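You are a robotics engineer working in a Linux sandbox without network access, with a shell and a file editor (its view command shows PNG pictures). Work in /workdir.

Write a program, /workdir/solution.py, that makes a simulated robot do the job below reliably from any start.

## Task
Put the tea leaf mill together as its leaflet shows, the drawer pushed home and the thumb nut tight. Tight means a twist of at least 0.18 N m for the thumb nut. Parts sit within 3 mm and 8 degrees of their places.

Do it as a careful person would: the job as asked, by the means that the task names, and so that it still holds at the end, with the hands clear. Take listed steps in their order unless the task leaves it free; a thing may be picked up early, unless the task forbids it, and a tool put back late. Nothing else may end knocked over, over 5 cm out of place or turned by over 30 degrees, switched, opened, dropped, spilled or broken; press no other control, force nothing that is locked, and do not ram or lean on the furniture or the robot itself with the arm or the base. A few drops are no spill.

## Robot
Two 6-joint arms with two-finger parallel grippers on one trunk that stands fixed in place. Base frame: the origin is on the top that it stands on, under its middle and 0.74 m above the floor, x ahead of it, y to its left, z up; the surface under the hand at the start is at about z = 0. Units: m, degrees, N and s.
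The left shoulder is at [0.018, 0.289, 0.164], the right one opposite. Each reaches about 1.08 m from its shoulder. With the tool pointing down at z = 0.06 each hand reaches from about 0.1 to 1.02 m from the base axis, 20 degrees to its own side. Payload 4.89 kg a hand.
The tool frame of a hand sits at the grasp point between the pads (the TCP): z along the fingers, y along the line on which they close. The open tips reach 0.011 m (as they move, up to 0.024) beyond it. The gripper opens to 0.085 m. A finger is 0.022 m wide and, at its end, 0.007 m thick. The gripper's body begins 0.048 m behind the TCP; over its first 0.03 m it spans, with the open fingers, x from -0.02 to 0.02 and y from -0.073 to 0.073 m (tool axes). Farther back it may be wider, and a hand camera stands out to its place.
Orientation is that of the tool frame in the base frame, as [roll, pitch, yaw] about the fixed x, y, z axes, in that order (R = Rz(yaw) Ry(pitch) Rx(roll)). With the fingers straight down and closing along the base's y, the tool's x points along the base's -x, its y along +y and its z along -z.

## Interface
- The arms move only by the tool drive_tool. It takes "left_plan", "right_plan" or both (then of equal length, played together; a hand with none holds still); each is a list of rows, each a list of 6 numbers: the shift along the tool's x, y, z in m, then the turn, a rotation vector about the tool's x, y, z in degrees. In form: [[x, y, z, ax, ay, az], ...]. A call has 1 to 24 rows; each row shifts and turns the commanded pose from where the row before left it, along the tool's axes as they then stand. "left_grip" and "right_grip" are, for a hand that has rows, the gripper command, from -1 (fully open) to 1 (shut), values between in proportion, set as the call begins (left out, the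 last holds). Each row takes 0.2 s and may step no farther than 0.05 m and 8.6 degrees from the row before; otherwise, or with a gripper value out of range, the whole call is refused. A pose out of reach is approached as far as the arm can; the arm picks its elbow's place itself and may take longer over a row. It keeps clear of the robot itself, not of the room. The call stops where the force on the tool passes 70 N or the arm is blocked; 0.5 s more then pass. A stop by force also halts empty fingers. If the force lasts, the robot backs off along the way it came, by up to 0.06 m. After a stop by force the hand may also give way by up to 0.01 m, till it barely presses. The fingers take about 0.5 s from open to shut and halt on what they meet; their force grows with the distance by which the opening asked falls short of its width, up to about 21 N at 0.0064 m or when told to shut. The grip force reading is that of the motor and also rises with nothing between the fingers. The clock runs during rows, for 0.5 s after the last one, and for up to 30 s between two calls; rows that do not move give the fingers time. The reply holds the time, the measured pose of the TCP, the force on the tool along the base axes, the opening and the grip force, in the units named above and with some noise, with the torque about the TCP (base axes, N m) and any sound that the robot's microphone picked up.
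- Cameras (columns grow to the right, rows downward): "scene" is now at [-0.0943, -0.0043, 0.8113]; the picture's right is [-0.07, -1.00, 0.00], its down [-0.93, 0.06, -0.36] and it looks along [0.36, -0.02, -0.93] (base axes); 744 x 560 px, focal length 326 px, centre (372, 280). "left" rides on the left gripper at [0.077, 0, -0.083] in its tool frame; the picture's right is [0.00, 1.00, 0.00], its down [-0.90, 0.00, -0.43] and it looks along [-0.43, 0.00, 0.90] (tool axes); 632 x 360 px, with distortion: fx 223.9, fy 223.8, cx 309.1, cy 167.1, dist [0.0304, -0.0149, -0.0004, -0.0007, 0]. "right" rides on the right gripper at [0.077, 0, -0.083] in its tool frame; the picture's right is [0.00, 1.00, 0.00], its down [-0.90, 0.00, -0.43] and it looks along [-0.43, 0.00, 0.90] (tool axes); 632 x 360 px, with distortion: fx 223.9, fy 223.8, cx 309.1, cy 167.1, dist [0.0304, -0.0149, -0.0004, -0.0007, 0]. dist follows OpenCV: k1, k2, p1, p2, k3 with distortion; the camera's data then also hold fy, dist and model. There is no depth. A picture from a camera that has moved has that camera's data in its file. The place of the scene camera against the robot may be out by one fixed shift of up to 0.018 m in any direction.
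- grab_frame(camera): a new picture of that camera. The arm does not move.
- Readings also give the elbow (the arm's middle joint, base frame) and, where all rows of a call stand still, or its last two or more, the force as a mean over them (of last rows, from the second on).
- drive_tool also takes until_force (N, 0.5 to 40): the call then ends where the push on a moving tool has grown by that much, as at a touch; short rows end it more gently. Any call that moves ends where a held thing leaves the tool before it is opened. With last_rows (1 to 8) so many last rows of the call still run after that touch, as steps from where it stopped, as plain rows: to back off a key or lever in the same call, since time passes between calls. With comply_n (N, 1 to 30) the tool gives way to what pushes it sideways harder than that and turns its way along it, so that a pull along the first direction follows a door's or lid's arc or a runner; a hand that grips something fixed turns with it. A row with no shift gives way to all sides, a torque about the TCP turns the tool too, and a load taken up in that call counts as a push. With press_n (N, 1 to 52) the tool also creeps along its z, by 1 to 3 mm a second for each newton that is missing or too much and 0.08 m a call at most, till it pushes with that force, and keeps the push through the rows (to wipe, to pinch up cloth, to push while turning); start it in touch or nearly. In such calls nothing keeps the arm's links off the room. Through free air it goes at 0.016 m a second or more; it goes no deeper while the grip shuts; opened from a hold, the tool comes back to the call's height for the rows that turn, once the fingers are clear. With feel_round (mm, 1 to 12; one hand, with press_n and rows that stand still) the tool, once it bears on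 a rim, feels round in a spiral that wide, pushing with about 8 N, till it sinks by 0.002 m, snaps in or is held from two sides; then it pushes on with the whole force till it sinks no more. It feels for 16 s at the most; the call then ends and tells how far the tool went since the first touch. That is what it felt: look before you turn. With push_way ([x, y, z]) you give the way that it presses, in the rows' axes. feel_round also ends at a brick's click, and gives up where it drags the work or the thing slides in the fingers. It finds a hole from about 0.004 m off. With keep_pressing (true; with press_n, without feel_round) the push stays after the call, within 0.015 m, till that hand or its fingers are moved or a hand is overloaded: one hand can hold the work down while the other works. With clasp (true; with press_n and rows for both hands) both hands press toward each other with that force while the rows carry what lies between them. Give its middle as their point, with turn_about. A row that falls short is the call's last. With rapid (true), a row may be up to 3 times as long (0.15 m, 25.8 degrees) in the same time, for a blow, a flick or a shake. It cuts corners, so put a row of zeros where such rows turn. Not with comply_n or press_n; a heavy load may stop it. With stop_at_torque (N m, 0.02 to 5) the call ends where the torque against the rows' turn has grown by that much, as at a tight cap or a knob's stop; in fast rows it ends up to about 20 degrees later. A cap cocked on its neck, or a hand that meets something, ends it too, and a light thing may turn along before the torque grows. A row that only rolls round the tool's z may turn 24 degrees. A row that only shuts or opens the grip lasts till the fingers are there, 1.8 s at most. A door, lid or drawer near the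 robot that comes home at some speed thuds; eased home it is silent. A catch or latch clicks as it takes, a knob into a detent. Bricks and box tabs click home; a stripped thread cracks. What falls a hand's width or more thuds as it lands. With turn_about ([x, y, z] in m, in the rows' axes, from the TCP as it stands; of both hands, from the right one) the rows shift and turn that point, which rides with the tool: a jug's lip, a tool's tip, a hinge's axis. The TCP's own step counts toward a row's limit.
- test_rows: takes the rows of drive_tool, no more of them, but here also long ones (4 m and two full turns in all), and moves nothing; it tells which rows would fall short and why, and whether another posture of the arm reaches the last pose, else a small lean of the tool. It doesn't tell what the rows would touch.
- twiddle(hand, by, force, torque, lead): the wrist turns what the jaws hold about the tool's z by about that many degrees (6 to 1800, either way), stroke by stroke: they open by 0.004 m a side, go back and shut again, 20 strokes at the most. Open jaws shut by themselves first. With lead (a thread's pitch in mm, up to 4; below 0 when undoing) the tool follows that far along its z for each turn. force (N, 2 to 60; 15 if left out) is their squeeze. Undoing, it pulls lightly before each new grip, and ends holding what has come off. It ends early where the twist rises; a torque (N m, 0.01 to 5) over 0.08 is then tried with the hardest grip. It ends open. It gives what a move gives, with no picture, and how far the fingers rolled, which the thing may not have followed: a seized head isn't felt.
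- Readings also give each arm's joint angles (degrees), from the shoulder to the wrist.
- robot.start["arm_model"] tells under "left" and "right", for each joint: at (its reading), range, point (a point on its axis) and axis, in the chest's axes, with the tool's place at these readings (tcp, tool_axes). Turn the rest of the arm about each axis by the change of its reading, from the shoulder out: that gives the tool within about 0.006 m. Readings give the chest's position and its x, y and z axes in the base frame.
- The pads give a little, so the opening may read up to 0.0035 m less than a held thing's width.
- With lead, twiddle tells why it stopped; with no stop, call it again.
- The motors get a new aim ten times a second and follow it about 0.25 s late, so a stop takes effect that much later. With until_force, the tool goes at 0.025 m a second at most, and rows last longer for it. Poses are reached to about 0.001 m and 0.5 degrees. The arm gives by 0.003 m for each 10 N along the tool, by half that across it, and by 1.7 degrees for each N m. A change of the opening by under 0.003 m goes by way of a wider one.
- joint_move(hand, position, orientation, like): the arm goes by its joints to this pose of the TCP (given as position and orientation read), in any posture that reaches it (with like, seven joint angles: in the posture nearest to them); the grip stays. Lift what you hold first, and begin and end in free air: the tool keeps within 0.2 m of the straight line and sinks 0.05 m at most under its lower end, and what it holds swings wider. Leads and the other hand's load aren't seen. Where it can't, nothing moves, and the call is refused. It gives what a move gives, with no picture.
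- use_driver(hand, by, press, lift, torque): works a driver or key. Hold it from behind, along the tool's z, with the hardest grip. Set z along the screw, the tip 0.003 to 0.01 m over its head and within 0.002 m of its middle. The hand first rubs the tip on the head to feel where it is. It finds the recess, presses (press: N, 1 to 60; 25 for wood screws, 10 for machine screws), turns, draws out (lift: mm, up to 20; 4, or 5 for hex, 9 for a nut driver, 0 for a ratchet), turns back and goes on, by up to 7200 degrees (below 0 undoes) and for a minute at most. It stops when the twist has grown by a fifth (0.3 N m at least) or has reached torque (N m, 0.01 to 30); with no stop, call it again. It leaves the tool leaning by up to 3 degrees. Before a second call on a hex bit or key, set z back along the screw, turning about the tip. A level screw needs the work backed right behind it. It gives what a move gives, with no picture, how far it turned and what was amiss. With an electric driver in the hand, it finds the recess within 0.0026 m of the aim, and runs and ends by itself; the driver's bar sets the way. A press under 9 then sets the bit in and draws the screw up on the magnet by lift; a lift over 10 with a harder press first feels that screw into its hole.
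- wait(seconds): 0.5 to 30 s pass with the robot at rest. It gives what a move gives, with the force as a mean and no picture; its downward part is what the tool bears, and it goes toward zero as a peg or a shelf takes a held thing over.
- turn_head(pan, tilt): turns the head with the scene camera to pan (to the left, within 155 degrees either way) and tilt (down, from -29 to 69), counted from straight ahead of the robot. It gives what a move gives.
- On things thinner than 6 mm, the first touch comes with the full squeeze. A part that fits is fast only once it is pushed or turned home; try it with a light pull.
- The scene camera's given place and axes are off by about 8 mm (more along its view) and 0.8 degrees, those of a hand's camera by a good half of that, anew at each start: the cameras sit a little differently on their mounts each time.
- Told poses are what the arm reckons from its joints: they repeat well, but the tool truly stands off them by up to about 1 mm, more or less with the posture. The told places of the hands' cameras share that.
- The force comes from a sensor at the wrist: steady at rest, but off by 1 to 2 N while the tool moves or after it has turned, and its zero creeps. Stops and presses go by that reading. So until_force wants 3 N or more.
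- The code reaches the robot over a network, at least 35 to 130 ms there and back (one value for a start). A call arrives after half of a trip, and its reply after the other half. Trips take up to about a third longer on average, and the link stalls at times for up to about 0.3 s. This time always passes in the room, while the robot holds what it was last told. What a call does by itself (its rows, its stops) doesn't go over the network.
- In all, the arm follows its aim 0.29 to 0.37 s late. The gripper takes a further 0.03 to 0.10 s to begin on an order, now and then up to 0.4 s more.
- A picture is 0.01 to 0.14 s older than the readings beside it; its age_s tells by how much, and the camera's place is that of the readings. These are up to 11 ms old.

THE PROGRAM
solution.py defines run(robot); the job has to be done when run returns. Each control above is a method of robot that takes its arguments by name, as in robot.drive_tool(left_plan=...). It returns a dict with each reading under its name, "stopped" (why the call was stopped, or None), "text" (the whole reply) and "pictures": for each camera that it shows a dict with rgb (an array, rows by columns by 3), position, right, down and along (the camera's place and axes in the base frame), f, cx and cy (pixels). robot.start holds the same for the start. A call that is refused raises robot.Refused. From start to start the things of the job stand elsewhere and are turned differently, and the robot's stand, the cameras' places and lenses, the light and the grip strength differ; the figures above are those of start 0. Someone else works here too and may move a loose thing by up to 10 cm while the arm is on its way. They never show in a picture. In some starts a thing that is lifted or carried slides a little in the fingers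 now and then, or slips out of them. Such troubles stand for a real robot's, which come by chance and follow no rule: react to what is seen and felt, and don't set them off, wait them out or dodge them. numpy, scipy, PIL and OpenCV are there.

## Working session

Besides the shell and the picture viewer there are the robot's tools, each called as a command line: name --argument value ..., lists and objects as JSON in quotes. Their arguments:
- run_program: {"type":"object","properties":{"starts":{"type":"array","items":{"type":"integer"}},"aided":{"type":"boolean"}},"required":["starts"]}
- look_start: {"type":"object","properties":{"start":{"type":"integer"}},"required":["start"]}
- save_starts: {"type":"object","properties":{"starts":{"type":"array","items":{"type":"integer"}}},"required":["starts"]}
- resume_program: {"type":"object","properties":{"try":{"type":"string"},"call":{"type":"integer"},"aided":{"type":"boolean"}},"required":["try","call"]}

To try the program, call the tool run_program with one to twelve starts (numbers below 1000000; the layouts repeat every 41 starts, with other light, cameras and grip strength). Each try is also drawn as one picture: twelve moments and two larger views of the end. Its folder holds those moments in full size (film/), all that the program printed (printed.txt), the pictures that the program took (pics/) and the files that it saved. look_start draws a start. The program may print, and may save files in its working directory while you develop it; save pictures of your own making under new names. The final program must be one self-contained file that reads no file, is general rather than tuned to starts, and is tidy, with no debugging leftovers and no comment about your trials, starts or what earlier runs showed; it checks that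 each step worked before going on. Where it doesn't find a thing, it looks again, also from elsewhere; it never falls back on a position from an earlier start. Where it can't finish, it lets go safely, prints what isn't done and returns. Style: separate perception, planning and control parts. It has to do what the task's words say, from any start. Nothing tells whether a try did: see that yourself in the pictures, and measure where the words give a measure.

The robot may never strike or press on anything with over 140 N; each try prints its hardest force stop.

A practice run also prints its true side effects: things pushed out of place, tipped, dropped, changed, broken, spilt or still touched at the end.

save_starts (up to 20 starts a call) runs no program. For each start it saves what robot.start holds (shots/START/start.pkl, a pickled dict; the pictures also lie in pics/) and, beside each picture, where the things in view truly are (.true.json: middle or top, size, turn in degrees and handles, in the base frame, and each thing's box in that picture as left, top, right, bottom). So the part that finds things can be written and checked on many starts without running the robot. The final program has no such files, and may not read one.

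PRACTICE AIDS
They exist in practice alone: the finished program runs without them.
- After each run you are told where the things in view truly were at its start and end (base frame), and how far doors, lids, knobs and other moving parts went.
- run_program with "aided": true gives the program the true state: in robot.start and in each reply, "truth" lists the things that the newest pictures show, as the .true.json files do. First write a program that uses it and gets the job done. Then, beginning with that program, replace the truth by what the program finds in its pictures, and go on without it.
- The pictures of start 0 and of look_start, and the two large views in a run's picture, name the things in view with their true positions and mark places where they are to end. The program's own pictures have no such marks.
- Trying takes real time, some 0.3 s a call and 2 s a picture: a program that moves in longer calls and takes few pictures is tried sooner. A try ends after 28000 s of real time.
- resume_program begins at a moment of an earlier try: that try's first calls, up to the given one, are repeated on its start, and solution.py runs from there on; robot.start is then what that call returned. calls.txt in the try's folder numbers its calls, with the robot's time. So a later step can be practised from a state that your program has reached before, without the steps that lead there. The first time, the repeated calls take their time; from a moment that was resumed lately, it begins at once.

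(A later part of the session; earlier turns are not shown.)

```bash
cd /workdir && sed -n 1,330p src/d_planning.py
```

```text
# =============================================================================
# Planning
#
# A hand's state is [x, y, z, yaw, tilt]: the TCP, and the tool turned from
# straight down. The camera is on the side opposite to the yaw, and a positive
# tilt lowers it. The yaw is not wrapped, so it tells how the wrist is wound.
# =============================================================================


SIDES = ("right", "left")  # the right hand first: the wall hems the left one in
OTHER = {"left": "right", "right": "left"}


def tool_axes(states):
    """The tool's axes, as columns, for an array of states."""
    ahead, side = heading(states[..., 3]), heading(states[..., 3] + 90)
    tilt = np.radians(states[..., 4:5])
    return np.stack([-ahead * np.cos(tilt) - UP * np.sin(tilt), side,
                     ahead * np.sin(tilt) - UP * np.cos(tilt)], axis=-1)


def tool_frame(state):
    return Frame(state[:3], tool_axes(np.asarray(state, float)))


def shifted(state, shift):
    return np.asarray(state, float) + np.r_[shift, 0.0, 0.0]


def between(a, b, step=0.012, turn=4.0):
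    """States on the straight way from a to b, both included."""
    count = max(np.linalg.norm(b[:3] - a[:3]) / step, np.linalg.norm(b[3:] - a[3:]) / turn)
    return np.linspace(a, b, int(np.ceil(count)) + 1)


def segment_distance(points, a, b):
    along = np.sum((points - a) * (b - a), axis=-1, keepdims=True) / np.sum((b - a) ** 2, axis=-1, keepdims=True)
    return np.linalg.norm(points - a - np.clip(along, 0, 1) * (b - a), axis=-1)


def capsule_distances(points, capsules):
    """From each of the points to each of the capsules (end, end, radius), along a new last axis."""
    a, b, radii = map(np.array, zip(*capsules))
    span = np.sum((b - a) ** 2, axis=1)
    along = points @ (b - a).T - np.sum(a * (b - a), axis=1)
    share = np.clip(along / span, 0, 1)
    square = np.sum(points**2, axis=-1, keepdims=True) - 2 * points @ a.T + np.sum(a**2, axis=1)
    return np.sqrt(np.abs(square + share * (share * span - 2 * along))) - radii


def box_distance(points, low, high):
    out = np.maximum(np.asarray(low) - points, points - np.asarray(high))
    return np.linalg.norm(np.maximum(out, 0), axis=-1) + np.minimum(out.max(axis=-1), 0)


def leaflet_distance(points):
    x, y, z = np.moveaxis(points, -1, 0)
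    front = unit(np.array([-LEAFLET_TOP, LEAFLET_LEAN]))
    back = unit(np.array([LEAFLET_TOP, LEAFLET_DEPTH - LEAFLET_LEAN]))
    profile = np.max([front[0] * x + front[1] * z, back[0] * (x - LEAFLET_DEPTH) + back[1] * z,
                      z - LEAFLET_TOP], axis=0)
    beside = np.abs(y) - LEAFLET_HALF_WIDTH
    return np.hypot(np.maximum(profile, 0), np.maximum(beside, 0)) + np.minimum(np.maximum(profile, beside), 0)


def thing_distance(thing, points):
    """From points in a thing's frame to a simple hull of it."""
    if thing is LEAFLET:
        return leaflet_distance(points) - 0.007
    if thing is MILL:
        return np.min([box_distance(points, (-0.066, -0.066, 0), (0.066, 0.066, 0.012)),
                       box_distance(points, (-0.055, -0.055, 0), (0.055, 0.055, 0.078)),
                       segment_distance(points, UP * 0.08, UP * (SPINDLE_TIP - 0.004)) - 0.005], axis=0)
    if thing.round:
        rim = np.hypot(points[..., 0], points[..., 1])
        return box_distance(np.stack([rim, points[..., 2]], axis=-1), (-1, 0), (thing.radius, thing.height))
    return box_distance(points, *thing.bounds)


def hand_balls(opening):
    """Balls [x, y, z, radius] that cover the fingers, the gripper and its camera, in the tool frame."""
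    tip, half = tip_reach(opening), opening / 2
    balls = [(0, 0, z, 0.041) for z in (-0.105, -0.14, -0.175, -0.21)]
    balls += [(-0.038, 0, -0.1, 0.022), (0.055, 0, -0.105, 0.02), (0.084, 0, -0.097, 0.028)]
    for s in (-1, 1):
        balls += [(x, s * (half + 0.0035), tip - z, 0.005) for x in (-0.007, 0.007) for z in (0.005, 0.014)]
        balls += [(0, s * (half + 0.006), tip - 0.028, 0.013), (0, s * (half + 0.008), tip - 0.048, 0.018),
                  (0, s * (0.04 + 0.18 * opening), -0.062, 0.02), (0, s * 0.02, -0.07, 0.022)]
    return np.array(balls)


def load_balls(load):
    """Balls that cover a held part, in the tool frame."""
    part, in_tool = load.part, load.in_tool
    low, high = part.bounds
    if part.round:
        radius = min(part.radius, part.height / 2)
        ring = heading(np.arange(0, 360, 45)) * (part.radius - radius) + part.middle
        return np.c_[in_tool(ring), np.full(len(ring), radius * 1.15)]
    radius = (high - low).min() / 2
    grid = itertools.product(*(np.linspace(a + radius, b - radius, int(np.ceil((b - a) / radius / 1.5 - 0.3)))
                               for a, b in zip(low, high)))
    centres = in_tool(list(grid))
    return np.c_[centres, np.full(len(centres), radius * 1.15)]


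class Linkage:
    """One arm's links, in the elbow-up posture that it starts in."""

    def __init__(self, model, chest):
        self.base, shoulder, _, elbow, wrist, knuckle, _ = np.array(model["point"]) + chest
        tcp, pointing = np.array(model["tcp"]) + chest, np.array(model["tool_axes"])[2]
        inward = unit(shoulder - self.base)
        self.side = np.sign(self.base[1])
        self.upper_offset, self.fore_offset, self.tool_offset = (np.array([shoulder, elbow, knuckle]) - self.base) @ inward
        self.upper = np.linalg.norm(np.cross(elbow - shoulder, inward))
        self.fore = np.linalg.norm(wrist - elbow)
        self.tool = (tcp - knuckle) @ pointing
        self.link = np.linalg.norm(tcp - self.tool * pointing - knuckle)
        self.limits = np.delete(model["range"], 2, axis=0)

    def solve(self, states):
        """The joints' slack (degrees; below 0 out of reach) and the links, as (end, end, radius) by name."""
        axes = tool_axes(states)
        pointing = axes[..., 2]
        corner = states[:, :3] - self.tool * pointing
        out = corner - self.base
        span = np.maximum(np.hypot(out[:, 0], out[:, 1]), 1e-6)
        swing = azimuth(out) + self.side * np.degrees(np.arcsin(np.minimum(self.tool_offset / span, 1)))
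        ahead, inward = heading(swing), heading(swing - 90 * self.side)
        link = unit(np.cross(inward, pointing)) * self.side
        knuckle = corner - self.link * link
        reach, rise = np.sum((knuckle - self.base) * ahead, axis=1), knuckle[:, 2] - self.base[2]
        far = np.hypot(reach, rise)
        bend = np.arccos(np.clip((far**2 - self.upper**2 - self.fore**2) / (2 * self.upper * self.fore), -1, 1))
        lean = np.arctan2(reach, rise) - np.arctan2(self.fore * np.sin(bend), self.upper + self.fore * np.cos(bend))
        nod = lean + bend + np.arctan2(link[:, 2], np.sum(link * ahead, axis=1))
        splay = np.degrees(np.arccos(np.clip(np.sum(inward * pointing, axis=1), -1, 1)))
        roll = np.degrees(np.arctan2(np.sum(link * axes[..., 1], axis=1), np.sum(link * -axes[..., 0], axis=1)))
        roll = states[:, 3] - swing + wrap(-roll - states[:, 3] + swing)
        joints = np.c_[-self.side * swing, np.degrees(np.c_[lean, bend, nod]), splay, self.side * roll]
        slack = np.minimum(joints - self.limits[:, 0], self.limits[:, 1] - joints).min(axis=1)
        slack = np.min([slack, np.degrees(bend) - 8, 58 - np.abs(splay - 90),
                        (span - self.tool_offset - 0.025) * 1000], axis=0)
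        shoulder = self.base + self.upper_offset * inward
        elbow = shoulder + self.upper * (ahead * np.sin(lean)[:, None] + UP * np.cos(lean)[:, None])
        step = (self.upper_offset - self.fore_offset) * inward
        wrist = knuckle - (self.tool_offset - self.fore_offset) * inward
        base = np.broadcast_to(self.base, shoulder.shape)
        links = {"base": (base * (1, 1, 0), base + 0.02 * UP, 0.063),
                 "shoulder": (base + 0.038 * inward, shoulder + 0.02 * inward, 0.06),
                 "upper arm": (shoulder, elbow, 0.051),
                 "elbow": (elbow + 0.01 * inward, elbow - step + 0.012 * inward, 0.057),
                 "forearm": (elbow - step, wrist, 0.04),
                 "wrist": (wrist - 0.02 * inward, knuckle, 0.041),
                 "knuckle": (knuckle - 0.01 * link, corner + 0.01 * link, 0.041),
                 "hand": (corner - 0.02 * pointing, corner + 0.13 * pointing, 0.041)}
        return slack, links

    def swing(self, state):
        """The azimuth of the arm's plane, which is the yaw with the wrist at its middle."""
        out = state[:3] - self.tool * tool_axes(state)[:, 2] - self.base
        lead = np.degrees(np.arcsin(min(self.tool_offset / max(np.hypot(*out[:2]), 1e-6), 1)))
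        return azimuth(out) + self.side * lead

    def unwound(self, state):
        """The same pose, with the yaw at which the wrist is within half a turn of its middle."""
        state = np.array(state, float)
        swing = self.swing(state)
        state[3] = swing + wrap(state[3] - swing)
        return state


MAST = [(np.array(a), np.array(b), radius) for a, b, radius in (
    ((0.0, 0, 0.0), (0.0, 0, 0.035), 0.056),
    ((0.035, 0, 0.08), (-0.1, 0, 0.085), 0.037),
    ((-0.01, 0, 0.1), (-0.13, 0, 0.8), 0.018),
    ((-0.11, -0.05, 0.84), (-0.11, 0.05, 0.84), 0.08))]


def arm_capsules(linkage, state):
    """An arm with its hand, as (end, end, radius)."""
    hand = tool_frame(state)
    return [(a[0], b[0], radius) for a, b, radius in linkage.solve(state[None])[1].values()] + [
        (*hand([(0, -0.04, -0.05), (0, 0.04, -0.05)]), 0.04),
        (*hand([(0, -0.04, -0.01), (0, 0.04, -0.01)]), 0.025),
        (*hand([(0, 0, -0.1), (0.084, 0, -0.097)]), 0.03)]


class Space:
    """The room for one hand's moves, with the other arm standing still.

    Gaps are what is left beyond the margins, so any gap of 0 or more will do.
    """

    HAND_MARGIN, LINK_MARGIN = 0.032, 0.042  # from the arms, as the robot itself keeps them
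    ROOM_MARGIN = 0.012
    CRUISE_MARGIN, CLOSE_MARGIN = 0.02, 0.003

    def __init__(self, world, linkage, opening, load=None, other_arm=()):
        self.world, self.linkage, self.other_arm = world, linkage, other_arm
        self.balls = hand_balls(opening)
        self.bare = len(self.balls)
        if load is not None:
            self.balls = np.vstack([self.balls, load_balls(load)])

    def gaps(self, states, close=False, touching=()):
        """The least gap at each state; close work may go low, and among the things it is touching."""
        return self.all_gaps(states, close, touching).min(axis=1)

    def all_gaps(self, states, close=False, touching=()):
        """A row for each state, a column for each obstacle."""
        states = np.atleast_2d(states)
        slack, links = self.linkage.solve(states)
        hand = states[:, None, :3] + np.einsum("nij,bj->nbi", tool_axes(states), self.balls[:, :3])
        points, radii = [hand], [self.balls[:, 3]]
        for name, count in (("hand", 2), ("knuckle", 4), ("wrist", 4), ("forearm", 10),
                            ("elbow", 4), ("upper arm", 10), ("shoulder", 4)):
            a, b, radius = links[name]
            points.append(np.linspace(a, b, count, axis=1))
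            radii.append(np.full(count, radius))
        points, radii = np.concatenate(points, axis=1), np.concatenate(radii)
        held, outer = len(self.balls), len(self.balls) + 6
        apart = np.full(len(radii), self.LINK_MARGIN)
        apart[:held], apart[self.bare:held] = self.HAND_MARGIN, self.CLOSE_MARGIN

        def least(distances, margins):
            return (distances - (radii + margins)[:distances.shape[1]]).min(axis=1)

        gaps = [(slack - 3) / 300, least(self.world.wall - points[..., 1], self.ROOM_MARGIN)]
        gaps.append(least(capsule_distances(points, MAST).min(axis=2), self.ROOM_MARGIN))
        if self.other_arm:
            gaps.append(least(capsule_distances(points, self.other_arm).min(axis=2), apart))
        for name, count in (("base", outer), ("shoulder", outer), ("upper arm", outer), ("forearm", self.bare)):
            a, b, radius = links[name]
            gaps.append(least(segment_distance(points[:, :count], a[:, None], b[:, None]) - radius, apart))
        gaps.append(least(hand[:, :7, 2], 0.008) if close else least(hand[..., 2], self.world.floor))
        for thing, place in self.world.everything().items():
            if thing not in touching:
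                reach = points if thing in (MILL, LEAFLET) else hand
                gaps.append(least(thing_distance(thing, place.local(reach)),
                                  self.CLOSE_MARGIN if close else self.CRUISE_MARGIN))
        return np.transpose(gaps)

    def route(self, start, goal):
        """The corners of a clear way from start to goal, or None. Only by its ends is it as near to things as they are."""
        ends = np.array([start, goal])
        end_gaps = self.all_gaps(ends)

        def free(states):
            away = np.linalg.norm((states[:, None] - ends)[..., :2], axis=2)
            bars = (end_gaps + 0.25 * np.maximum(away - 0.06, 0)[..., None]).min(axis=1)
            return (self.all_gaps(states) >= np.minimum(bars, 0) - 0.001).all(axis=1)

        def clear(a, b):
            return free(between(a, b)).all()

        if self.gaps(goal, close=True, touching=(MILL, *STEPS))[0] < -0.004:
            return None
        if clear(start, goal):
            return [goal]
        stops = np.vstack([ends, *(some[free(some)][:50] for some in self._stops(start, goal))])
        apart = stops[:, None] - stops
        costs = (np.linalg.norm(apart[..., :3], axis=2) + np.linalg.norm(apart[..., 3:], axis=2) / 400) ** 1.5 + 0.03
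        passed = set()
        for _ in range(150):
            before = dijkstra(costs, indices=1, return_predecessors=True)[1]
            path = [0]
            while before[path[-1]] >= 0:
                path.append(before[path[-1]])
            for leg in set(zip(path, path[1:])) - passed:
                if clear(*stops[list(leg)]):
                    passed.add(leg)
                else:
                    costs[leg] = costs[leg[::-1]] = np.inf
            if passed.issuperset(zip(path, path[1:])):
                return self._shorten(stops[path], clear) if len(path) > 1 else None
        return None

    @staticmethod
    def _stops(start, goal):
        """Some lots of states that a way might go by."""
        random = np.random.default_rng(0)
        yield np.array([np.r_[end[:2], max(end[2], z), end[3], tilt]
                        for end in (start, goal) for z in (0, 0.25, 0.32) for tilt in (end[4], 0)])
        for end in (start, goal):
            yield end + random.normal(0, (0.07, 0.07, 0.05, 25, 12), (150, 5))
        low, high = sorted((start[3], goal[3]))
        for reach in (0.3, 0.6):
            yield random.uniform((0.15, -reach, 0.22, low - 25, 0), (0.2 + reach, reach, 0.2 + reach / 2, high + 25, 0), (150, 5))

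    @staticmethod
    def _shorten(way, clear):
        corners, at = [], 0
        while at < len(way) - 1:
            at = next((k for k in range(len(way) - 1, at + 1, -1) if clear(way[at], way[k])), at + 1)
            corners.append(way[at])
        return corners


CAMERA_IN_TOOL = np.array([0.077, 0.0, -0.083])
CLEAR_SIGHT = 19.0  # the angle from the tool's z at which the camera looks past the fingers, with room all round
ALL_YAWS = np.arange(0, 360, 15.0)
PERCH = 0.225  # the height of the TCP from which it looks before it goes down


def viewing_state(target, yaw, slant, distance):
    """The camera looks at the target in the yaw's direction, slanting from straight down; backward if below 0."""
    camera = target - distance * tool_frame([0, 0, 0, yaw, slant]).R[:, 2]
    tilt = slant - CLEAR_SIGHT
    return np.r_[camera - tool_frame([0, 0, 0, yaw, tilt])(CAMERA_IN_TOOL), yaw, tilt]


def holding_state(hold, place, yaw, tilt):
    """The state that puts the pads on the hold. Tilted pads meet it near their lowest corner."""
    across, _, pointing = tool_frame([0, 0, 0, yaw, tilt]).R.T
    tip = place(hold.point) - 0.0066 * np.clip(tilt / 30, -1, 1) * across * (1, 1, 0) + 0.011 * abs(across[2]) * UP
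    return np.r_[tip - tip_reach(hold.width) * pointing, yaw, tilt]


def placing_state(load, goal, yaw=None):
    """The state that stands a held part at the goal. A round part gets the yaw, another the winding nearest to it."""
    up = load.in_tool.R[:, 2]
    tilt = np.degrees(np.arctan2(-up[0], -up[2]))
    if not load.part.round:
        needed = goal.yaw - (tool_frame([0, 0, 0, 0, tilt]) * load.in_tool).yaw
        yaw = needed if yaw is None else yaw + wrap(needed - yaw)
    return np.r_[goal.p - tool_frame([0, 0, 0, yaw, tilt])(load.in_tool.p), yaw, tilt]
```

```bash
cd /workdir && sed -n 330,601p src/d_planning.py
```

```text
    return np.r_[goal.p - tool_frame([0, 0, 0, yaw, tilt])(load.in_tool.p), yaw, tilt]


def at_depth(state, mill, y):
    """The state shifted along the drawer's way, till the TCP has this y in the mill's frame."""
    return shifted(state, mill.R[:, 1] * (y - mill.local(state[:3])[1]))


def drawer_states(load, mill, yaw=None, play=0.001):
    """The held drawer before its slot, this far over the slot's floor, and then as far in as the fingers allow."""
    out = placing_state(load, mill * Frame((0, -0.105, DRAWER.seat[2] + play)), yaw)
    return out, at_depth(out, mill, -0.08)


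def pushing_states(mill, yaw, tilt):
    """Shut fingers behind the knob of the half open drawer, and then on the knob with the drawer home."""
    across, _, pointing = tool_frame([0, 0, 0, yaw, tilt]).R.T
    corner = tip_reach(0) * pointing + 0.011 * across * np.sign(across @ mill.R[:, 1])
    return [np.r_[mill((0, y, 0.029)) - corner, yaw, tilt] for y in (KNOB_HOME - 0.053, KNOB_HOME)]


def backed_off(state, distance):
    return shifted(state, -distance * tool_axes(state)[:, 2])


def raised(state, height):
    return np.r_[state[:2], max(state[2], height), state[3:]]


def from_above(way, height=PERCH):
    """The way, led in to from a perch straight over its first state."""
    return [*np.linspace(raised(way[0], height), way[0], 4)[:-1], *way]


def gape(hold):
    """The opening with which the fingers go round a hold."""
    return min(hold.width + 0.024, FULL_OPENING)


def slack_grip(hold):
    """The opening with which they let go of it."""
    return min(hold.width + 0.016, FULL_OPENING)


@dataclass
class Choice:
    """A way for one hand (states, the first of them reached through free air), and a rest for the other."""

    side: str
    way: np.ndarray
    rest: np.ndarray
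    score: float


@dataclass
class Grasp:
    """How a part is to be taken up, and how it will then sit in the hand."""

    choice: Choice
    load: Load


class Planner:
    """Chooses among ways for the hands."""

    ENOUGH = 0.015  # a gap beyond this is no better

    def __init__(self, world, arms):
        self.world = world
        self.arms = arms  # by side: they tell their present state and opening
        self.linkages = {side: arm.linkage for side, arm in arms.items()}

    def imagining(self, moved):
        """A planner for the world with some things elsewhere."""
        return Planner(replace(self.world, places=Places({**self.world.places, **moved})), self.arms)

    def space(self, side, opening, load=None, rest=None):
        other = OTHER[side]
        rest = self.arms[other].state if rest is None else rest
        return Space(self.world, self.linkages[side], opening, load, arm_capsules(self.linkages[other], rest))

    def rests(self, side):
        """States in which an idle arm may wait, swung to all sides."""
        linkage = self.linkages[side]
        options = []
        for swing in linkage.side * np.array([0, 15, 30, 45, 65, 90, 125, -30, -60]):
            foot = linkage.base * (1, 1, 0) + linkage.tool_offset * heading(swing - 90 * linkage.side)
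            options.append([[*(foot + reach * heading(swing) + z * UP), swing, 0] for reach, z in
                            ((0.62, 0.45), (0.48, 0.5), (0.34, 0.45), (0.34, 0.62), (0.26, 0.7))])
        options = np.array(options)
        clear = Space(self.world, linkage, FULL_OPENING).gaps(options.reshape(-1, 5)).reshape(len(options), -1) >= 0
        clear &= (options[..., 0] > -0.25) & (options[..., 0] < 0.72) & (options[..., 1] > -0.8)
        return np.array([states[fine.argmax()] for states, fine in zip(options, clear) if fine.any()])

    def home(self, side, other_states):
        """The first of a hand's rests that leaves room for the other arm in all of these states."""
        rests = self.rests(side)
        gaps = np.min([self.space(side, FULL_OPENING, None, state).gaps(rests) for state in other_states], axis=0)
        return first(rest for rest, gap in zip(rests, gaps) if gap >= 0.01)

    def moves(self, choice):
        """The legs (side, corners) that bring the idle hand to its rest and the other to the chosen way, or None."""
        side, other = choice.side, OTHER[choice.side]
        go, rest = (side, choice.way[0]), (other, choice.rest)
        passing = between(self.arms[other].state, choice.rest, 0.08, 20)
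        homes = [(side, self.home(side, states)) for states in ([choice.rest], passing)]
        homes += [(side, state) for state in self.rests(side)[3:6]]
        for plan in ([rest, go], *([home, rest, go] for home in homes if home[1] is not None)):
            states, legs = {hand: arm.state for hand, arm in self.arms.items()}, []
            for hand, goal in plan:
                if np.abs((goal - states[hand]) * (300, 300, 300, 1, 1)).max() > 1.5 or goal is go[1]:
                    space = self.space(hand, self.arms[hand].opening, self.world.loads.get(hand), states[OTHER[hand]])
                    legs.append((hand, space.route(states[hand], goal)))
                    states[hand] = goal
                    if not legs[-1][1]:
                        break
            else:
                return legs
        return None

    def choose(self, side, ways, opening, load=None, close=True, touching=(), costs=0.0):
        """The clearest of the ways, less its cost, or None where none is clear."""
        linkage, other = self.linkages[side], OTHER[side]
        ways = np.array(ways, float)
        for way in ways:
            way[:, 3] += linkage.unwound(way[0])[3] - way[0, 3]
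        costs = costs + 1e-5 * np.abs(ways[:, 0, 3] - self.arms[side].state[3])

        def gaps(space):
            return space.gaps(ways.reshape(-1, 5), close, touching).reshape(len(ways), -1).min(axis=1)

        alone = gaps(Space(self.world, linkage, opening, load))
        ways, alone, costs = ways[alone >= 0], alone[alone >= 0], costs[alone >= 0]
        hope = np.max(np.minimum(alone, self.ENOUGH) - costs, initial=-np.inf)
        best, tries, idle = None, 4, self.arms[other].state
        rests = [idle] * bool(idle[2] > 0.4 or other in self.world.loads) + list(self.rests(other))
        for count, rest in enumerate(rests if len(ways) else ()):
            bother = 0.005 + 0.0005 * count if count else 0.0
            bar = best.score if best else -np.inf
            if hope - bother <= bar or not tries:
                break
            space = self.space(side, opening, load, rest)
            together = gaps(space)
            scores = np.where(together >= 0, np.minimum(alone, np.minimum(together + 0.008, self.ENOUGH)) - costs, -np.inf)
            if scores.max() - bother > bar:
                way, home = ways[scores.argmax()], self.home(side, [rest])
                if home is not None and space.route(home, way[0]):
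                    best = Choice(side, way, rest, scores.max() - bother)
                else:
                    tries -= 1
        return best

    def viewing(self, side, target, bearing, slant, distance):
        """A state from which the camera looks at the target, as near to this bearing and slant as may be."""
        changes = list(itertools.product(np.arange(-180, 180, 20), (0, 12), (0, 0.06, 0.14), (0, 180)))
        ways = [[viewing_state(target, bearing + turn + about, (slant - steeper) * (-1 if about else 1), distance + back)]
                for turn, steeper, back, about in changes]
        costs = np.abs(changes) @ (4e-4, 6e-4, 0.1, 1e-5)
        return self.choose(side, ways, self.arms[side].opening, self.world.loads.get(side), close=False, costs=costs)

    def grasps(self, side, part, for_fitting):
        """Clear grasps of a part where it stands, the best liked first."""
        place = self.world.places[part]
        for hold in part.holds if for_fitting else part.spare_holds:
            for tilt, yaws in itertools.product(hold.tilts, [[place.yaw + yaw] for yaw in hold.yaws] or [ALL_YAWS]):
                grips = [holding_state(hold, place, yaw, tilt) for yaw in yaws]
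                ways = [from_above([backed_off(grip, back) for back in (0.07, 0.045, 0.02, 0)], height)
                        for height in (PERCH, 0.14) for grip in grips]
                choice = self.choose(side, ways, gape(hold), touching=(part,), costs=np.repeat((0, 0.01), len(grips)))
                if choice:
                    yield Grasp(choice, Load(part, hold, tool_frame(choice.way[-1]).inverse() * place, for_fitting))

    def fitting(self, side, load):
        """The way that brings a held part to its seat."""
        part, seat = load.part, self.world.seat(load.part)
        if part is DRAWER:
            out, inside = drawer_states(load, self.world.places[MILL])
            ways = [from_above([out, inside, *pushing_states(self.world.places[MILL], *out[3:])])]
        elif part is NUT:
            seated = placing_state(load, seat, self.linkages[side].swing(placing_state(load, seat, 0)))
            ways = [from_above([seated + (0, 0, 0, roll, 0) for roll in (0, *range(-150, 151, 30), 0)])]
        else:
            states = [placing_state(load, seat, yaw) for yaw in (ALL_YAWS if part.round else [None])]
            ways = [from_above([state], state[2] + SPINDLE_TIP + 0.03 - part.seat[2]) for state in states]
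        return self.choose(side, ways, slack_grip(load.hold), load, touching=(MILL, part, *self.world.fitted))

    def pushing(self):
        """A way that pushes the drawer home."""
        mill = self.world.places[MILL]
        ways = [from_above(pushing_states(mill, mill.yaw + yaw, tilt)) for yaw, tilt in ((90, 0), (-90, -32), (-90, -42))]
        return first(self.choose(side, ways, 0.0, touching=(MILL, *self.world.fitted)) for side in SIDES)

    def direct(self, part):
        """A grasp from which the part can be fitted, or None."""
        return first(grasp for side in SIDES for grasp in self.grasps(side, part, True) if self.fitting(side, grasp.load))

    def fittable(self, part):
        """Whether there is room at the mill to fit the part, wherever it comes from."""
        return any(self.fitting(side, Load(part, hold, tool_frame(holding_state(hold, Frame(), yaw, tilt)).inverse()))
                   for side in SIDES for hold in part.holds for tilt in hold.tilts for yaw in hold.yaws or (0,))

    def free_spots(self, part):
        """Places on the table with room round them, those near the part and the middle first."""
        spots = np.array(list(itertools.product(np.arange(0.16, 0.5, 0.035), np.arange(-0.35, 0.36, 0.035), [0.01])))
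        room = [thing_distance(thing, place.local(spots)) for thing, place in self.world.places.items()
                if thing is not part]
        room += [np.linalg.norm((spots - linkage.base)[:, :2], axis=1) - 0.22 for linkage in self.linkages.values()]
        spots = spots[np.min(room, axis=0) > part.radius + 0.035] * (1, 1, 0)
        last = self.world.last_seen[part]
        far = np.linalg.norm(spots - last.p, axis=1) + 0.7 * np.linalg.norm(spots - (0.3, 0, 0), axis=1)
        return [Frame.upright(*point, last.yaw + turn) * Frame(-part.middle * (1, 1, 0))
                for point in spots[np.argsort(far)][:25]
                for turn in ((0,) if part.round else (0, 45, -45, 90, -90, 135, -135, 180))]

    def setting_down(self, side, load, spot):
        ways = [from_above([placing_state(load, spot, yaw)]) for yaw in (ALL_YAWS if load.part.round else [None])]
        return self.choose(side, ways, slack_grip(load.hold), load, touching=(load.part,))

    def handy(self, part, spot):
        """Whether the part could be fitted from this spot, with room to spare."""
        grasp = self.imagining({part: spot}).direct(part)
        return grasp is not None and grasp.choice.score > 0.004

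    def parking(self, side, load):
        """A way to set a held part down, if possible where it is handy."""
        options = ((spot, self.setting_down(side, load, spot)) for spot in self.free_spots(load.part))
        anywhere = None
        for spot, choice in options:
            if choice and self.handy(load.part, spot):
                return choice
            anywhere = anywhere or choice
        return anywhere

    def relay(self, part):
        """A grasp that takes the part from an awkward place to a handy one, or None."""
        grasps = [grasp for side in SIDES for grasp in itertools.islice(self.grasps(side, part, False), 3)]
        grasps.sort(key=lambda grasp: (grasp.choice.side != SIDES[0]) * 0.01 - min(grasp.choice.score, 0.008))
        for spot in self.free_spots(part) if grasps else ():
            grasp = first(grasp for grasp in grasps if self.setting_down(grasp.choice.side, grasp.load, spot))
            if grasp and self.handy(part, spot):
                return grasp
        return None

    def mill_move(self, parts):
        """The way that turns the mill by its spindle, and shifts it a little if need be, till these parts can be fitted."""
        mill, hold = self.world.places[MILL], MILL.holds[0]
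        shifts = [np.zeros(3), *(heading(np.arange(0, 360, 45)) * 0.035)]
        moves = sorted(itertools.product((0, 25, -25, 50, -50, 80, -80, 110, -110, 145, -145, 180, -180), shifts),
                       key=lambda move: abs(move[0]) + 2000 * np.linalg.norm(move[1]))
        for turn, shift in moves[1:] if HOPPER not in self.world.fitted else ():
            steps = np.linspace(0, 1, 3 + abs(turn) // 12)
            places = [Frame.upright(*(mill.p + shift * k), mill.yaw + turn * k) for k in steps]
            there = self.imagining({MILL: places[-1]})
            if not self._mill_passes(places) or not all(there.fittable(part) for part in parts):
                continue
            ways = []
            for yaw in ALL_YAWS:
                grips = [holding_state(hold, place, yaw + turn * k, 0) for place, k in zip(places, steps)]
                ways.append([raised(grips[0], PERCH), *grips, raised(grips[-1], PERCH)])
            choice = first(self.choose(side, ways, gape(hold), touching=(MILL, *self.world.fitted)) for side in SIDES)
            if choice:
                return choice
        return None

    def _mill_passes(self, places):
        corners = np.array(square(0.066, 0.012))
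        outline = np.concatenate([np.linspace(a, b, 12) for a, b in zip(corners, np.roll(corners, 1, axis=0))])
        points = np.array([place(outline) for place in places])
        gaps = [thing_distance(thing, place.local(points)) for thing, place in self.world.places.items()
                if thing is not MILL]
        gaps = np.min([*gaps, capsule_distances(points, MAST).min(axis=2)], axis=(0, 2))
        return gaps.min() >= min(0.008, gaps[0] - 0.001)
```

```bash
cd /workdir && cat src/e_control.py src/f_job.py
```

```text
# =============================================================================
# Control
# =============================================================================


class Link:
    """Calls the robot and keeps its newest readings."""

    def __init__(self, robot):
        self.robot, self.readings = robot, robot.start

    def call(self, control, **arguments):
        self.readings = getattr(self.robot, control)(**arguments)
        return self.readings


class Arm:
    """Moves one hand along straight ways, by touch where asked."""

    MAX_ROWS = 24
    LAST_STEP = 0.002  # a short last row ends a move calmly and exactly
    STILL = [0.0] * 6

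    def __init__(self, link, side, linkage):
        self.link, self.side, self.linkage = link, side, linkage

    def reading(self, name):
        return self.link.readings[f"{self.side}_{name}"]

    @property
    def opening(self):
        return self.reading("opening")

    @property
    def frame(self):
        return Frame(self.reading("position"),
                     Rotation.from_euler("xyz", self.reading("orientation"), degrees=True).as_matrix())

    @property
    def state(self):
        frame = self.frame
        yaw = azimuth(frame.R[:, 1]) - 90
        tilt = np.degrees(np.arctan2(frame.R[:, 2] @ heading(yaw), -frame.R[2, 2]))
        return self.linkage.unwound([*frame.p, yaw, tilt])

    def drive(self, rows, **options):
        if "grip" in options:
            options[f"{self.side}_grip"] = options.pop("grip")
        return self.link.call("drive_tool", **{f"{self.side}_plan": rows}, **options)

    def go(self, goals, step, **options):
        """Goes through the states in straight lines. Returns why it was stopped, or None."""
        way = np.array([self.state, *goals], float)
        states = np.vstack([way[0], *(between(a, b, step, turn=8.0)[1:] for a, b in zip(way, way[1:]))])
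        last = states[max(len(states) - 2, 0)] - way[-1]
        length = max(np.linalg.norm(last[:3]), np.linalg.norm(last[3:]) / 400)
        if length > 1.5 * self.LAST_STEP:
            states = np.insert(states, -1, way[-1] + last * self.LAST_STEP / length, axis=0)
        for start in range(1, len(states), self.MAX_ROWS):
            frames = [self.frame, *map(tool_frame, states[start:start + self.MAX_ROWS])]
            steps = [a.inverse() * b for a, b in zip(frames, frames[1:])]
            rows = [[*map(float, s.p), *map(float, Rotation.from_matrix(s.R).as_rotvec(degrees=True))] for s in steps]
            stopped = self.drive(rows, **options)["stopped"]
            if stopped:
                return stopped
        return None

    def move(self, *goals, step=0.025):
        """Goes through the states in free air."""
        stopped = self.go(goals, step)
        expect(not stopped, stopped)
        miss = self.state - goals[-1]
        expect(np.linalg.norm(miss[:3]) < 0.007 and np.abs(miss[3:]).max() < 2, "the arm fell short")

    def feel(self, *goals, force=5.0, **options):
        """Goes slowly through the states till it meets something; tells whether it did."""
        return bool(self.go(goals, 0.005, until_force=force, **options))

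    def feel_round(self):
        """Feels round for the way down, with a light push."""
        self.drive([self.STILL] * 2, press_n=8, feel_round=3, push_way=[*map(float, -self.frame.R[2])])

    def grips(self, hold):
        """Whether the shut fingers stand as far apart as they should."""
        return abs(self.opening + 0.0005 - hold.width) < 0.0032

    def holds(self, hold):
        """Whether there is still something between them."""
        return self.opening > 0.3 * hold.width

    def open(self, opening=FULL_OPENING):
        command = float(np.interp(opening, [0.0, 0.0177, 0.0297, 0.0423, 0.0552, 0.0683, 0.085],
                                  [1.0, 0.6, 0.3, 0.0, -0.3, -0.6, -1.0]))
        self.drive([self.STILL] * 2, grip=command)

    def shut(self):
        self.drive([self.STILL] * 3, grip=1.0)


class Hands:
    """Brings the two hands about the room, each out of the other's way."""

    def __init__(self, link, world):
        model, chest = link.readings["arm_model"], np.array(link.readings["chest position"])
        self.world = world
        self.arms = {side: Arm(link, side, Linkage(model[side], chest)) for side in SIDES}
        self.planner = Planner(world, self.arms)

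    def space(self, side):
        return self.planner.space(side, self.arms[side].opening, self.world.loads.get(side))

    def follow(self, side, corners):
        for corner in corners:
            self.arms[side].move(corner, step=0.025 if side in self.world.loads else 0.04)

    def travel(self, side, goal):
        """Goes to the state by a clear way; tells whether there was one."""
        corners = self.space(side).route(self.arms[side].state, self.arms[side].linkage.unwound(goal))
        self.follow(side, corners or ())
        return bool(corners)

    def reach(self, choice):
        """Clears the other arm away and goes to the first state of the chosen way. Returns the arm."""
        for side, corners in expect(self.planner.moves(choice), "there is no clear way"):
            self.follow(side, corners)
        return self.arms[choice.side]

    def check_way(self, side, states, touching):
        """That a way, from where the hand is, is still clear."""
        way = [self.arms[side].state, *states]
        states = np.vstack([between(a, b) for a, b in zip(way, way[1:])])
        expect(self.space(side).gaps(states, True, touching).min() > -0.003, "something is in the way")


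class Eyes:
    """Takes pictures with the hands' cameras and keeps the world up to date with them."""

    def __init__(self, link, hands, world):
        self.link, self.hands, self.world = link, hands, world
        self.cameras = {side: arm.frame.inverse() * camera_frame(link.readings["pictures"][side])
                        for side, arm in hands.arms.items()}
        self.mounts = dict.fromkeys(SIDES)  # how each camera truly sits against that, once it is known

    def view(self, side):
        arm, other = self.hands.arms[side], self.hands.arms[OTHER[side]]
        capsules = [*MAST, *arm_capsules(arm.linkage, arm.state)[:6], *arm_capsules(other.linkage, other.state)]
        picture = self.link.robot.grab_frame(camera=side)["pictures"][side]
        return View(picture, arm.frame, arm.opening, self.cameras[side], capsules, self.mounts[side])

    def look(self, side):
        """Takes in a new view and returns it, with the things that it shows."""
        view, load = self.view(side), self.world.loads.get(side)
        return view, take_in(self.world, view, [follow_load(view, load, bodies_of(self.world))] if load else [])

    def see(self, side, thing, within=0.012, may_hide=False):
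        """Looks for a thing that should be in view, and insists that it is still much where it was."""
        before = self.world.places[thing]
        _, shown = self.look(side)
        if thing not in shown and not may_hide:
            self.world.places.pop(thing, None)
        change = before.inverse() * self.world.places[thing]
        expect(np.linalg.norm(change.p[:2]) < within and (thing.round or abs(change.yaw) < 6), f"the {thing.name} has moved")

    def look_from(self, target, bearing, slant, distance, sides=None):
        """Like look, from a state as near to this as may be; if possible with the hand that is at work."""
        arms = self.hands.arms
        sides = sides or sorted(SIDES, key=lambda side: (not self.mounts[side], arms[side].state[2] > 0.4))
        choice = first(self.hands.planner.viewing(side, target, bearing, slant, distance) for side in sides)
        if choice is None:
            return None, {}
        self.hands.reach(choice)
        return self.look(choice.side)

    def survey(self):
        """Finds the table, the wall, the leaflet and the things of the job from high above."""
        world, arms = self.world, self.hands.arms
        extent = max(max(a[1], b[1]) + radius for a, b, radius in arm_capsules(arms["left"].linkage, arms["left"].state))
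        world.wall = max(world.wall, extent + 0.015)
        for arm in arms.values():
            arm.move(raised(arm.state, 0.44), step=0.04)
        views = []
        for (x, tilt), side in itertools.product(((0.38, 20), (0.335, -20)), reversed(SIDES)):
            if self.hands.travel(side, [x, 0.25 * arms[side].linkage.side, 0.49, 0, tilt]):
                views.append(self.view(side))
        bounds = np.array([view.table_bounds() for view in expect(views, "no lookout can be reached")])
        world.table = np.array([bounds[:, 0].min(axis=0), bounds[:, 1].max(axis=0)])
        world.wall = max(world.wall, np.median(bounds[:, 1, 1]) + 0.005)
        world.put(LEAFLET, expect(find_leaflet(views), "the leaflet is not to be seen"))
        for view in views:
            take_in(world, view)

    def seek(self, thing):
        """Looks for a thing from all sides of where it was last seen, and then all over the table."""
        last = self.world.last_seen.get(thing)
        lookouts = [(last.p, bearing, 20, 0.36) for bearing in (0, 120, -120)] if last else []
        lookouts += [(np.array([x, y, 0]), azimuth(np.array([x - 0.25, y])), 15, 0.42)
                     for x in (0.3, 0.08, 0.6) for y in (0, -0.35, 0.35)]
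        expect(any(thing in self.look_from(*lookout)[1] for lookout in lookouts), f"the {thing.name} is not to be found")

    def calibrate(self, side):
        """Finds how a camera truly sits, from views of the mill across its four corners."""
        mill, views = self.world.places[MILL], []
        bearing = mill.yaw % 90 - 45
        for turn, slant, distance in ((0, 0, 0.27), (90, 50, 0.3), (0, -25, 0.28), (-90, 50, 0.3)):
            view, shown = self.look_from(mill((0, 0, 0.08)), bearing + turn, slant, distance, [side])
            if MILL in shown:
                expect(np.linalg.norm(shown[MILL].place.p - mill.p) < 0.035, "the mill has moved")
                views.append(view)
        self.mounts[side] = expect(len(views) >= 3 and calibrate(self.world, views), "the views of the mill do not agree")
        return views

    def find_front(self, views=()):
        """Looks at the mill's sides till it is plain which of them has the slot."""
        world = self.world
        signs = [slot_signs(view, world.places[MILL]) for view in views]
        for turn in (90, 45, 225, 135, 315, 0, 180, 270):
            if front_of(signs) is not None:
                break
            mill = world.places[MILL]
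            view, shown = self.look_from(mill((0, 0, 0.06)), mill.yaw + turn, 48, 0.32)
            signs += [slot_signs(view, world.places[MILL])] if MILL in shown else []
        expect(front_of(signs) is not None, "the drawer's slot is not to be seen")
        world.put(MILL, world.places[MILL] * Frame.upright(0, 0, 0, 90 * front_of(signs)))
        world.front_known = True


# =============================================================================
# The job
# =============================================================================


class Job:
    """Fits the parts one by one. Each step is chosen from what is known at the time, so a setback only costs a step."""

    SETBACKS = 20  # for one part
    TIGHT = 0.25  # N m: what the nut needs, and what the wrist's reading may be out by

    def __init__(self, robot):
        self.link, self.world = Link(robot), World()
        self.hands = Hands(self.link, self.world)
        self.eyes = Eyes(self.link, self.hands, self.world)
        self.planner = self.hands.planner
        self.plays = itertools.cycle((0.001, 0.003, -0.001))  # how high over the slot's floor each try holds the drawer

    def do(self):
        """Returns the parts that could not be fitted."""
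        for number, part in enumerate(STEPS):
            if not self.persist(lambda: self.fit(part), self.SETBACKS):
                return STEPS[number:]
        return () if self.persist(lambda: self.check(DRAWER), 3) else (DRAWER,)

    def persist(self, action, tries):
        for _ in range(tries):
            try:
                self.get_clear()
                action()
                return True
            except (Setback, self.link.robot.Refused) as setback:
                print("Setback:", setback)
        return False

    def get_clear(self):
        """Lifts the hands out of the work, and forgets what they no longer hold."""
        for side, arm in self.hands.arms.items():
            load = self.world.loads.get(side)
            if load and not arm.holds(load.hold):
                del self.world.loads[side]
            if arm.state[2] < PERCH - 0.01:
                arm.feel(raised(arm.state, PERCH), force=12)

    def let_go(self):
        """Sets down whatever is still held."""
        for side, load in list(self.world.loads.items()):
            self.park(side, load)

    def fit(self, part):
        for _ in range(15):
            if part in self.world.fitted:
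                return self.check(part)
            self.next_step(part)
        raise Setback(f"the {part.name} gets no nearer to its seat")

    def next_step(self, part):
        world, eyes, planner = self.world, self.eyes, self.planner
        if LEAFLET not in world.places:
            eyes.survey()
        elif MILL not in world.places:
            eyes.seek(MILL)
        elif not eyes.mounts[SIDES[0]]:
            eyes.find_front(eyes.calibrate(SIDES[0]))
        elif not world.front_known:
            eyes.find_front()
        elif world.loads:
            (side, load), = world.loads.items()
            choice = load.for_fitting and not load.spoilt and planner.fitting(side, load)
            if choice:
                (self.slide_in if part is DRAWER else self.put_on)(choice, load)
            else:
                self.park(side, load)
        elif part not in world.places:
            eyes.seek(part)
        elif HOPPER not in world.fitted and not all(map(planner.fittable, self.to_fit)):
            self.turn_mill(expect(planner.mill_move(self.to_fit), "there is no room round the mill"))
        else:
            grasp = expect(planner.direct(part) or planner.relay(part), f"the {part.name} cannot be reached")
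            if eyes.mounts[grasp.choice.side]:
                self.take(grasp.choice, grasp.load)
            else:
                eyes.calibrate(grasp.choice.side)

    @property
    def to_fit(self):
        return [part for part in STEPS if part not in self.world.fitted]

    def take(self, choice, load):
        """Takes a part up from the table."""
        world, part, hold, side = self.world, load.part, load.hold, choice.side
        arm = self.hands.reach(choice)
        arm.open(gape(hold))
        planned, (yaw, tilt) = world.places[part], choice.way[-1][3:]
        try:
            for backs in ((0.07, 0.05), (0.0,)):
                self.eyes.see(side, part)
                place = world.places[part]
                grip = holding_state(hold, place, yaw + bool(hold.yaws) * wrap(place.yaw - planned.yaw), tilt)
                self.hands.check_way(side, [backed_off(grip, back) for back in (*backs, 0)], [part])
                met = arm.feel(*(backed_off(grip, back) for back in backs))
                expect(not met, f"the fingers met something over the {part.name}")
            arm.shut()
            if not arm.grips(hold):
                arm.open(gape(hold))
                raise Setback(f"the fingers missed the {part.name}")
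        except Setback:
            arm.feel(backed_off(arm.state, max(0.08 - arm.state[2], 0)), force=12)
            raise
        stood, centred = arm.frame.inverse() * place, tool_frame(grip).inverse() * place
        load.taken = Frame((stood.p[0], centred.p[1], stood.p[2]), centred.R)
        world.loads[side] = load
        world.places.pop(part, None)
        self.eyes.look(side)
        arm.move(backed_off(grip, 0.07), choice.way[0], step=0.02)

    def release(self, arm, load):
        arm.open(slack_grip(load.hold))
        del self.world.loads[arm.side]

    def park(self, side, load):
        """Stands a held part on the table."""
        world, name = self.world, load.part.name
        choice = expect(self.planner.parking(side, load), f"there is no room for the {name}")
        arm = self.hands.reach(choice)
        spot = tool_frame(choice.way[-1]) * load.in_tool
        self.eyes.look(side)
        down = placing_state(load, spot, choice.way[-1][3])
        self.hands.check_way(side, [down], [])
        arm.feel(shifted(down, -UP * 0.001), force=4)
        world.last_seen[load.part] = Frame.upright(*spot.p[:2], 0, spot.yaw)
        expect(arm.holds(load.hold) and arm.state[2] < down[2] + 0.012, f"the {name} did not get to the table")
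        self.release(arm, load)
        world.put(load.part, world.last_seen[load.part])
        arm.move(choice.way[0])
        self.eyes.look(side)

    def turn_mill(self, choice):
        """Lifts the mill by its spindle just clear of the table, and sets it down turned."""
        world, hold = self.world, MILL.holds[0]
        arm = self.hands.reach(choice)
        arm.open(gape(hold))
        planned = world.places[MILL]
        self.eyes.see(choice.side, MILL)
        mill = world.places[MILL]
        _, grip, *_, goal, perch = (shifted(state, mill.p - planned.p) for state in choice.way)
        expect(not arm.feel(grip), "the fingers met something over the mill")
        start = arm.frame
        try:
            arm.shut()
            expect(arm.grips(hold), "the fingers missed the spindle")
            world.front_known = bool(world.fitted)
            arm.move(shifted(grip, UP * 0.011), step=0.004)
            arm.move(shifted(goal, UP * 0.011), step=0.01)
        finally:
            arm.go([np.r_[arm.state[:2], grip[2] - 0.004, arm.state[3:]]], 0.003)
            moved = arm.frame * start.inverse() * mill
            world.put(MILL, Frame.upright(*moved.p[:2], 0, moved.yaw))
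            arm.open(gape(hold))
        arm.move(perch)
        self.eyes.look(choice.side)

    def line_up(self, arm, goal):
        """Looks and moves in turn, till the hand is at the goal, which follows from the mill and the load as seen."""
        for count in range(5):
            self.eyes.see(arm.side, MILL, may_hide=True)
            state = goal()
            miss = np.abs(state - arm.state)
            if count and miss[:3].max() < 0.002 and miss[3:].max() < 1.5:
                return
            self.hands.check_way(arm.side, [state], [MILL, *self.world.fitted])
            expect(not arm.feel(raised(state, arm.state[2]), state), "the part met something on its way to the mill")
        raise Setback("the part does not come into line with the mill")

    def put_on(self, choice, load):
        """Lowers a held part over the spindle to its seat."""
        world, part = self.world, load.part
        arm = self.hands.reach(choice)
        load.misses += 1

        def state(height):
            return shifted(placing_state(load, world.seat(part), choice.way[0][3]), UP * (height - part.seat[2]))

        def left():
            """How far it has still to go."""
            return arm.state[2] - state(part.seat[2] + part.release)[2]

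        self.line_up(arm, lambda: state(SPINDLE_TIP + 0.008))
        push = 5 if part is NUT else 12
        arm.feel(state(SPINDLE_TIP + 0.004), state(part.seat[2] + part.release - 0.0015), force=push)
        for _ in range(2):
            if arm.holds(load.hold) and left() > 0.002:
                self.eyes.look(arm.side)
            if arm.holds(load.hold) and left() > 0.002:
                arm.feel_round()
            if arm.holds(load.hold) and left() > 0.002:
                arm.feel(shifted(arm.state, -UP * (left() + 0.0015)), force=push)
        if arm.holds(load.hold):
            expect(left() < 0.003, f"the {part.name} does not go down")
            if part is NUT:
                self.tighten(arm)
        self.release(arm, load)
        world.fitted += (part,)
        arm.move(raised(arm.state, choice.way[0][2]), step=0.02)

    def tighten(self, arm):
        for _ in range(5):
            stopped = self.link.call("twiddle", hand=arm.side, by=1800, force=15, torque=self.TIGHT, lead=1.0)["stopped"]
            if stopped:
                break
        expect(stopped and "torque asked" in stopped, "the thumb nut does not get tight")

    def slide_in(self, choice, load):
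        """Slides the held drawer into its slot as far as the fingers allow, and pushes it home."""
        world, play = self.world, next(self.plays)
        arm = self.hands.reach(choice)
        load.misses += 1

        def states():
            return drawer_states(load, world.places[MILL], choice.way[0][3], play)

        self.line_up(arm, lambda: states()[0])
        mill, (out, inside) = world.places[MILL], states()
        first_depth, last_depth = mill.local([out[:3], inside[:3]])[:, 1]
        way = [at_depth(out, mill, first_depth + 0.005), at_depth(out, mill, first_depth + 0.024)]
        try:
            for depth in (first_depth + 0.024, last_depth):
                arm.feel(*way, force=10)
                self.eyes.see(arm.side, MILL, may_hide=True)
                mill = world.places[MILL]
                expect(arm.holds(load.hold) and mill.local(arm.state[:3])[1] > depth - 0.004, "the drawer does not go in")
                way = [at_depth(arm.state, mill, last_depth)]
        except Setback:
            arm.feel(at_depth(arm.state, world.last_seen[MILL], first_depth - 0.004), force=10)
            raise
        self.release(arm, load)
        world.fitted += (DRAWER,)
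        self.push_home(arm, *choice.way[0][3:])

    def push_home(self, arm, yaw, tilt):
        mill = self.world.places[MILL]
        behind, home = pushing_states(mill, yaw + wrap(4 * (mill.yaw - yaw)) / 4, tilt)
        expect(not arm.feel(behind), "the fingers met something before the drawer")
        arm.shut()
        arm.feel(shifted(home, mill.R[:, 1] * 0.002), force=3)
        clear = shifted(arm.state, -mill.R[:, 1] * 0.015)
        arm.move(clear, step=0.01)
        arm.move(raised(clear, PERCH))
        arm.open()

    def check(self, part):
        """Looks whether a fitted part is in its seat; a drawer that stands out is pushed again."""
        world = self.world
        if MILL not in world.places:
            self.eyes.seek(MILL)
        mill = world.places[MILL]
        view, shown = self.eyes.look_from(world.seat(part)(part.middle), mill.yaw + 90, 35, 0.24)
        expect(MILL in shown, "the mill is not where it was")
        body, off = seat_check(view, world, part)


def run(robot):
    job = Job(robot)
    undone = job.do()
    if undone:
        job.persist(job.let_go, 3)
        print("Not done:", ", ".join(part.name for part in undone))
```

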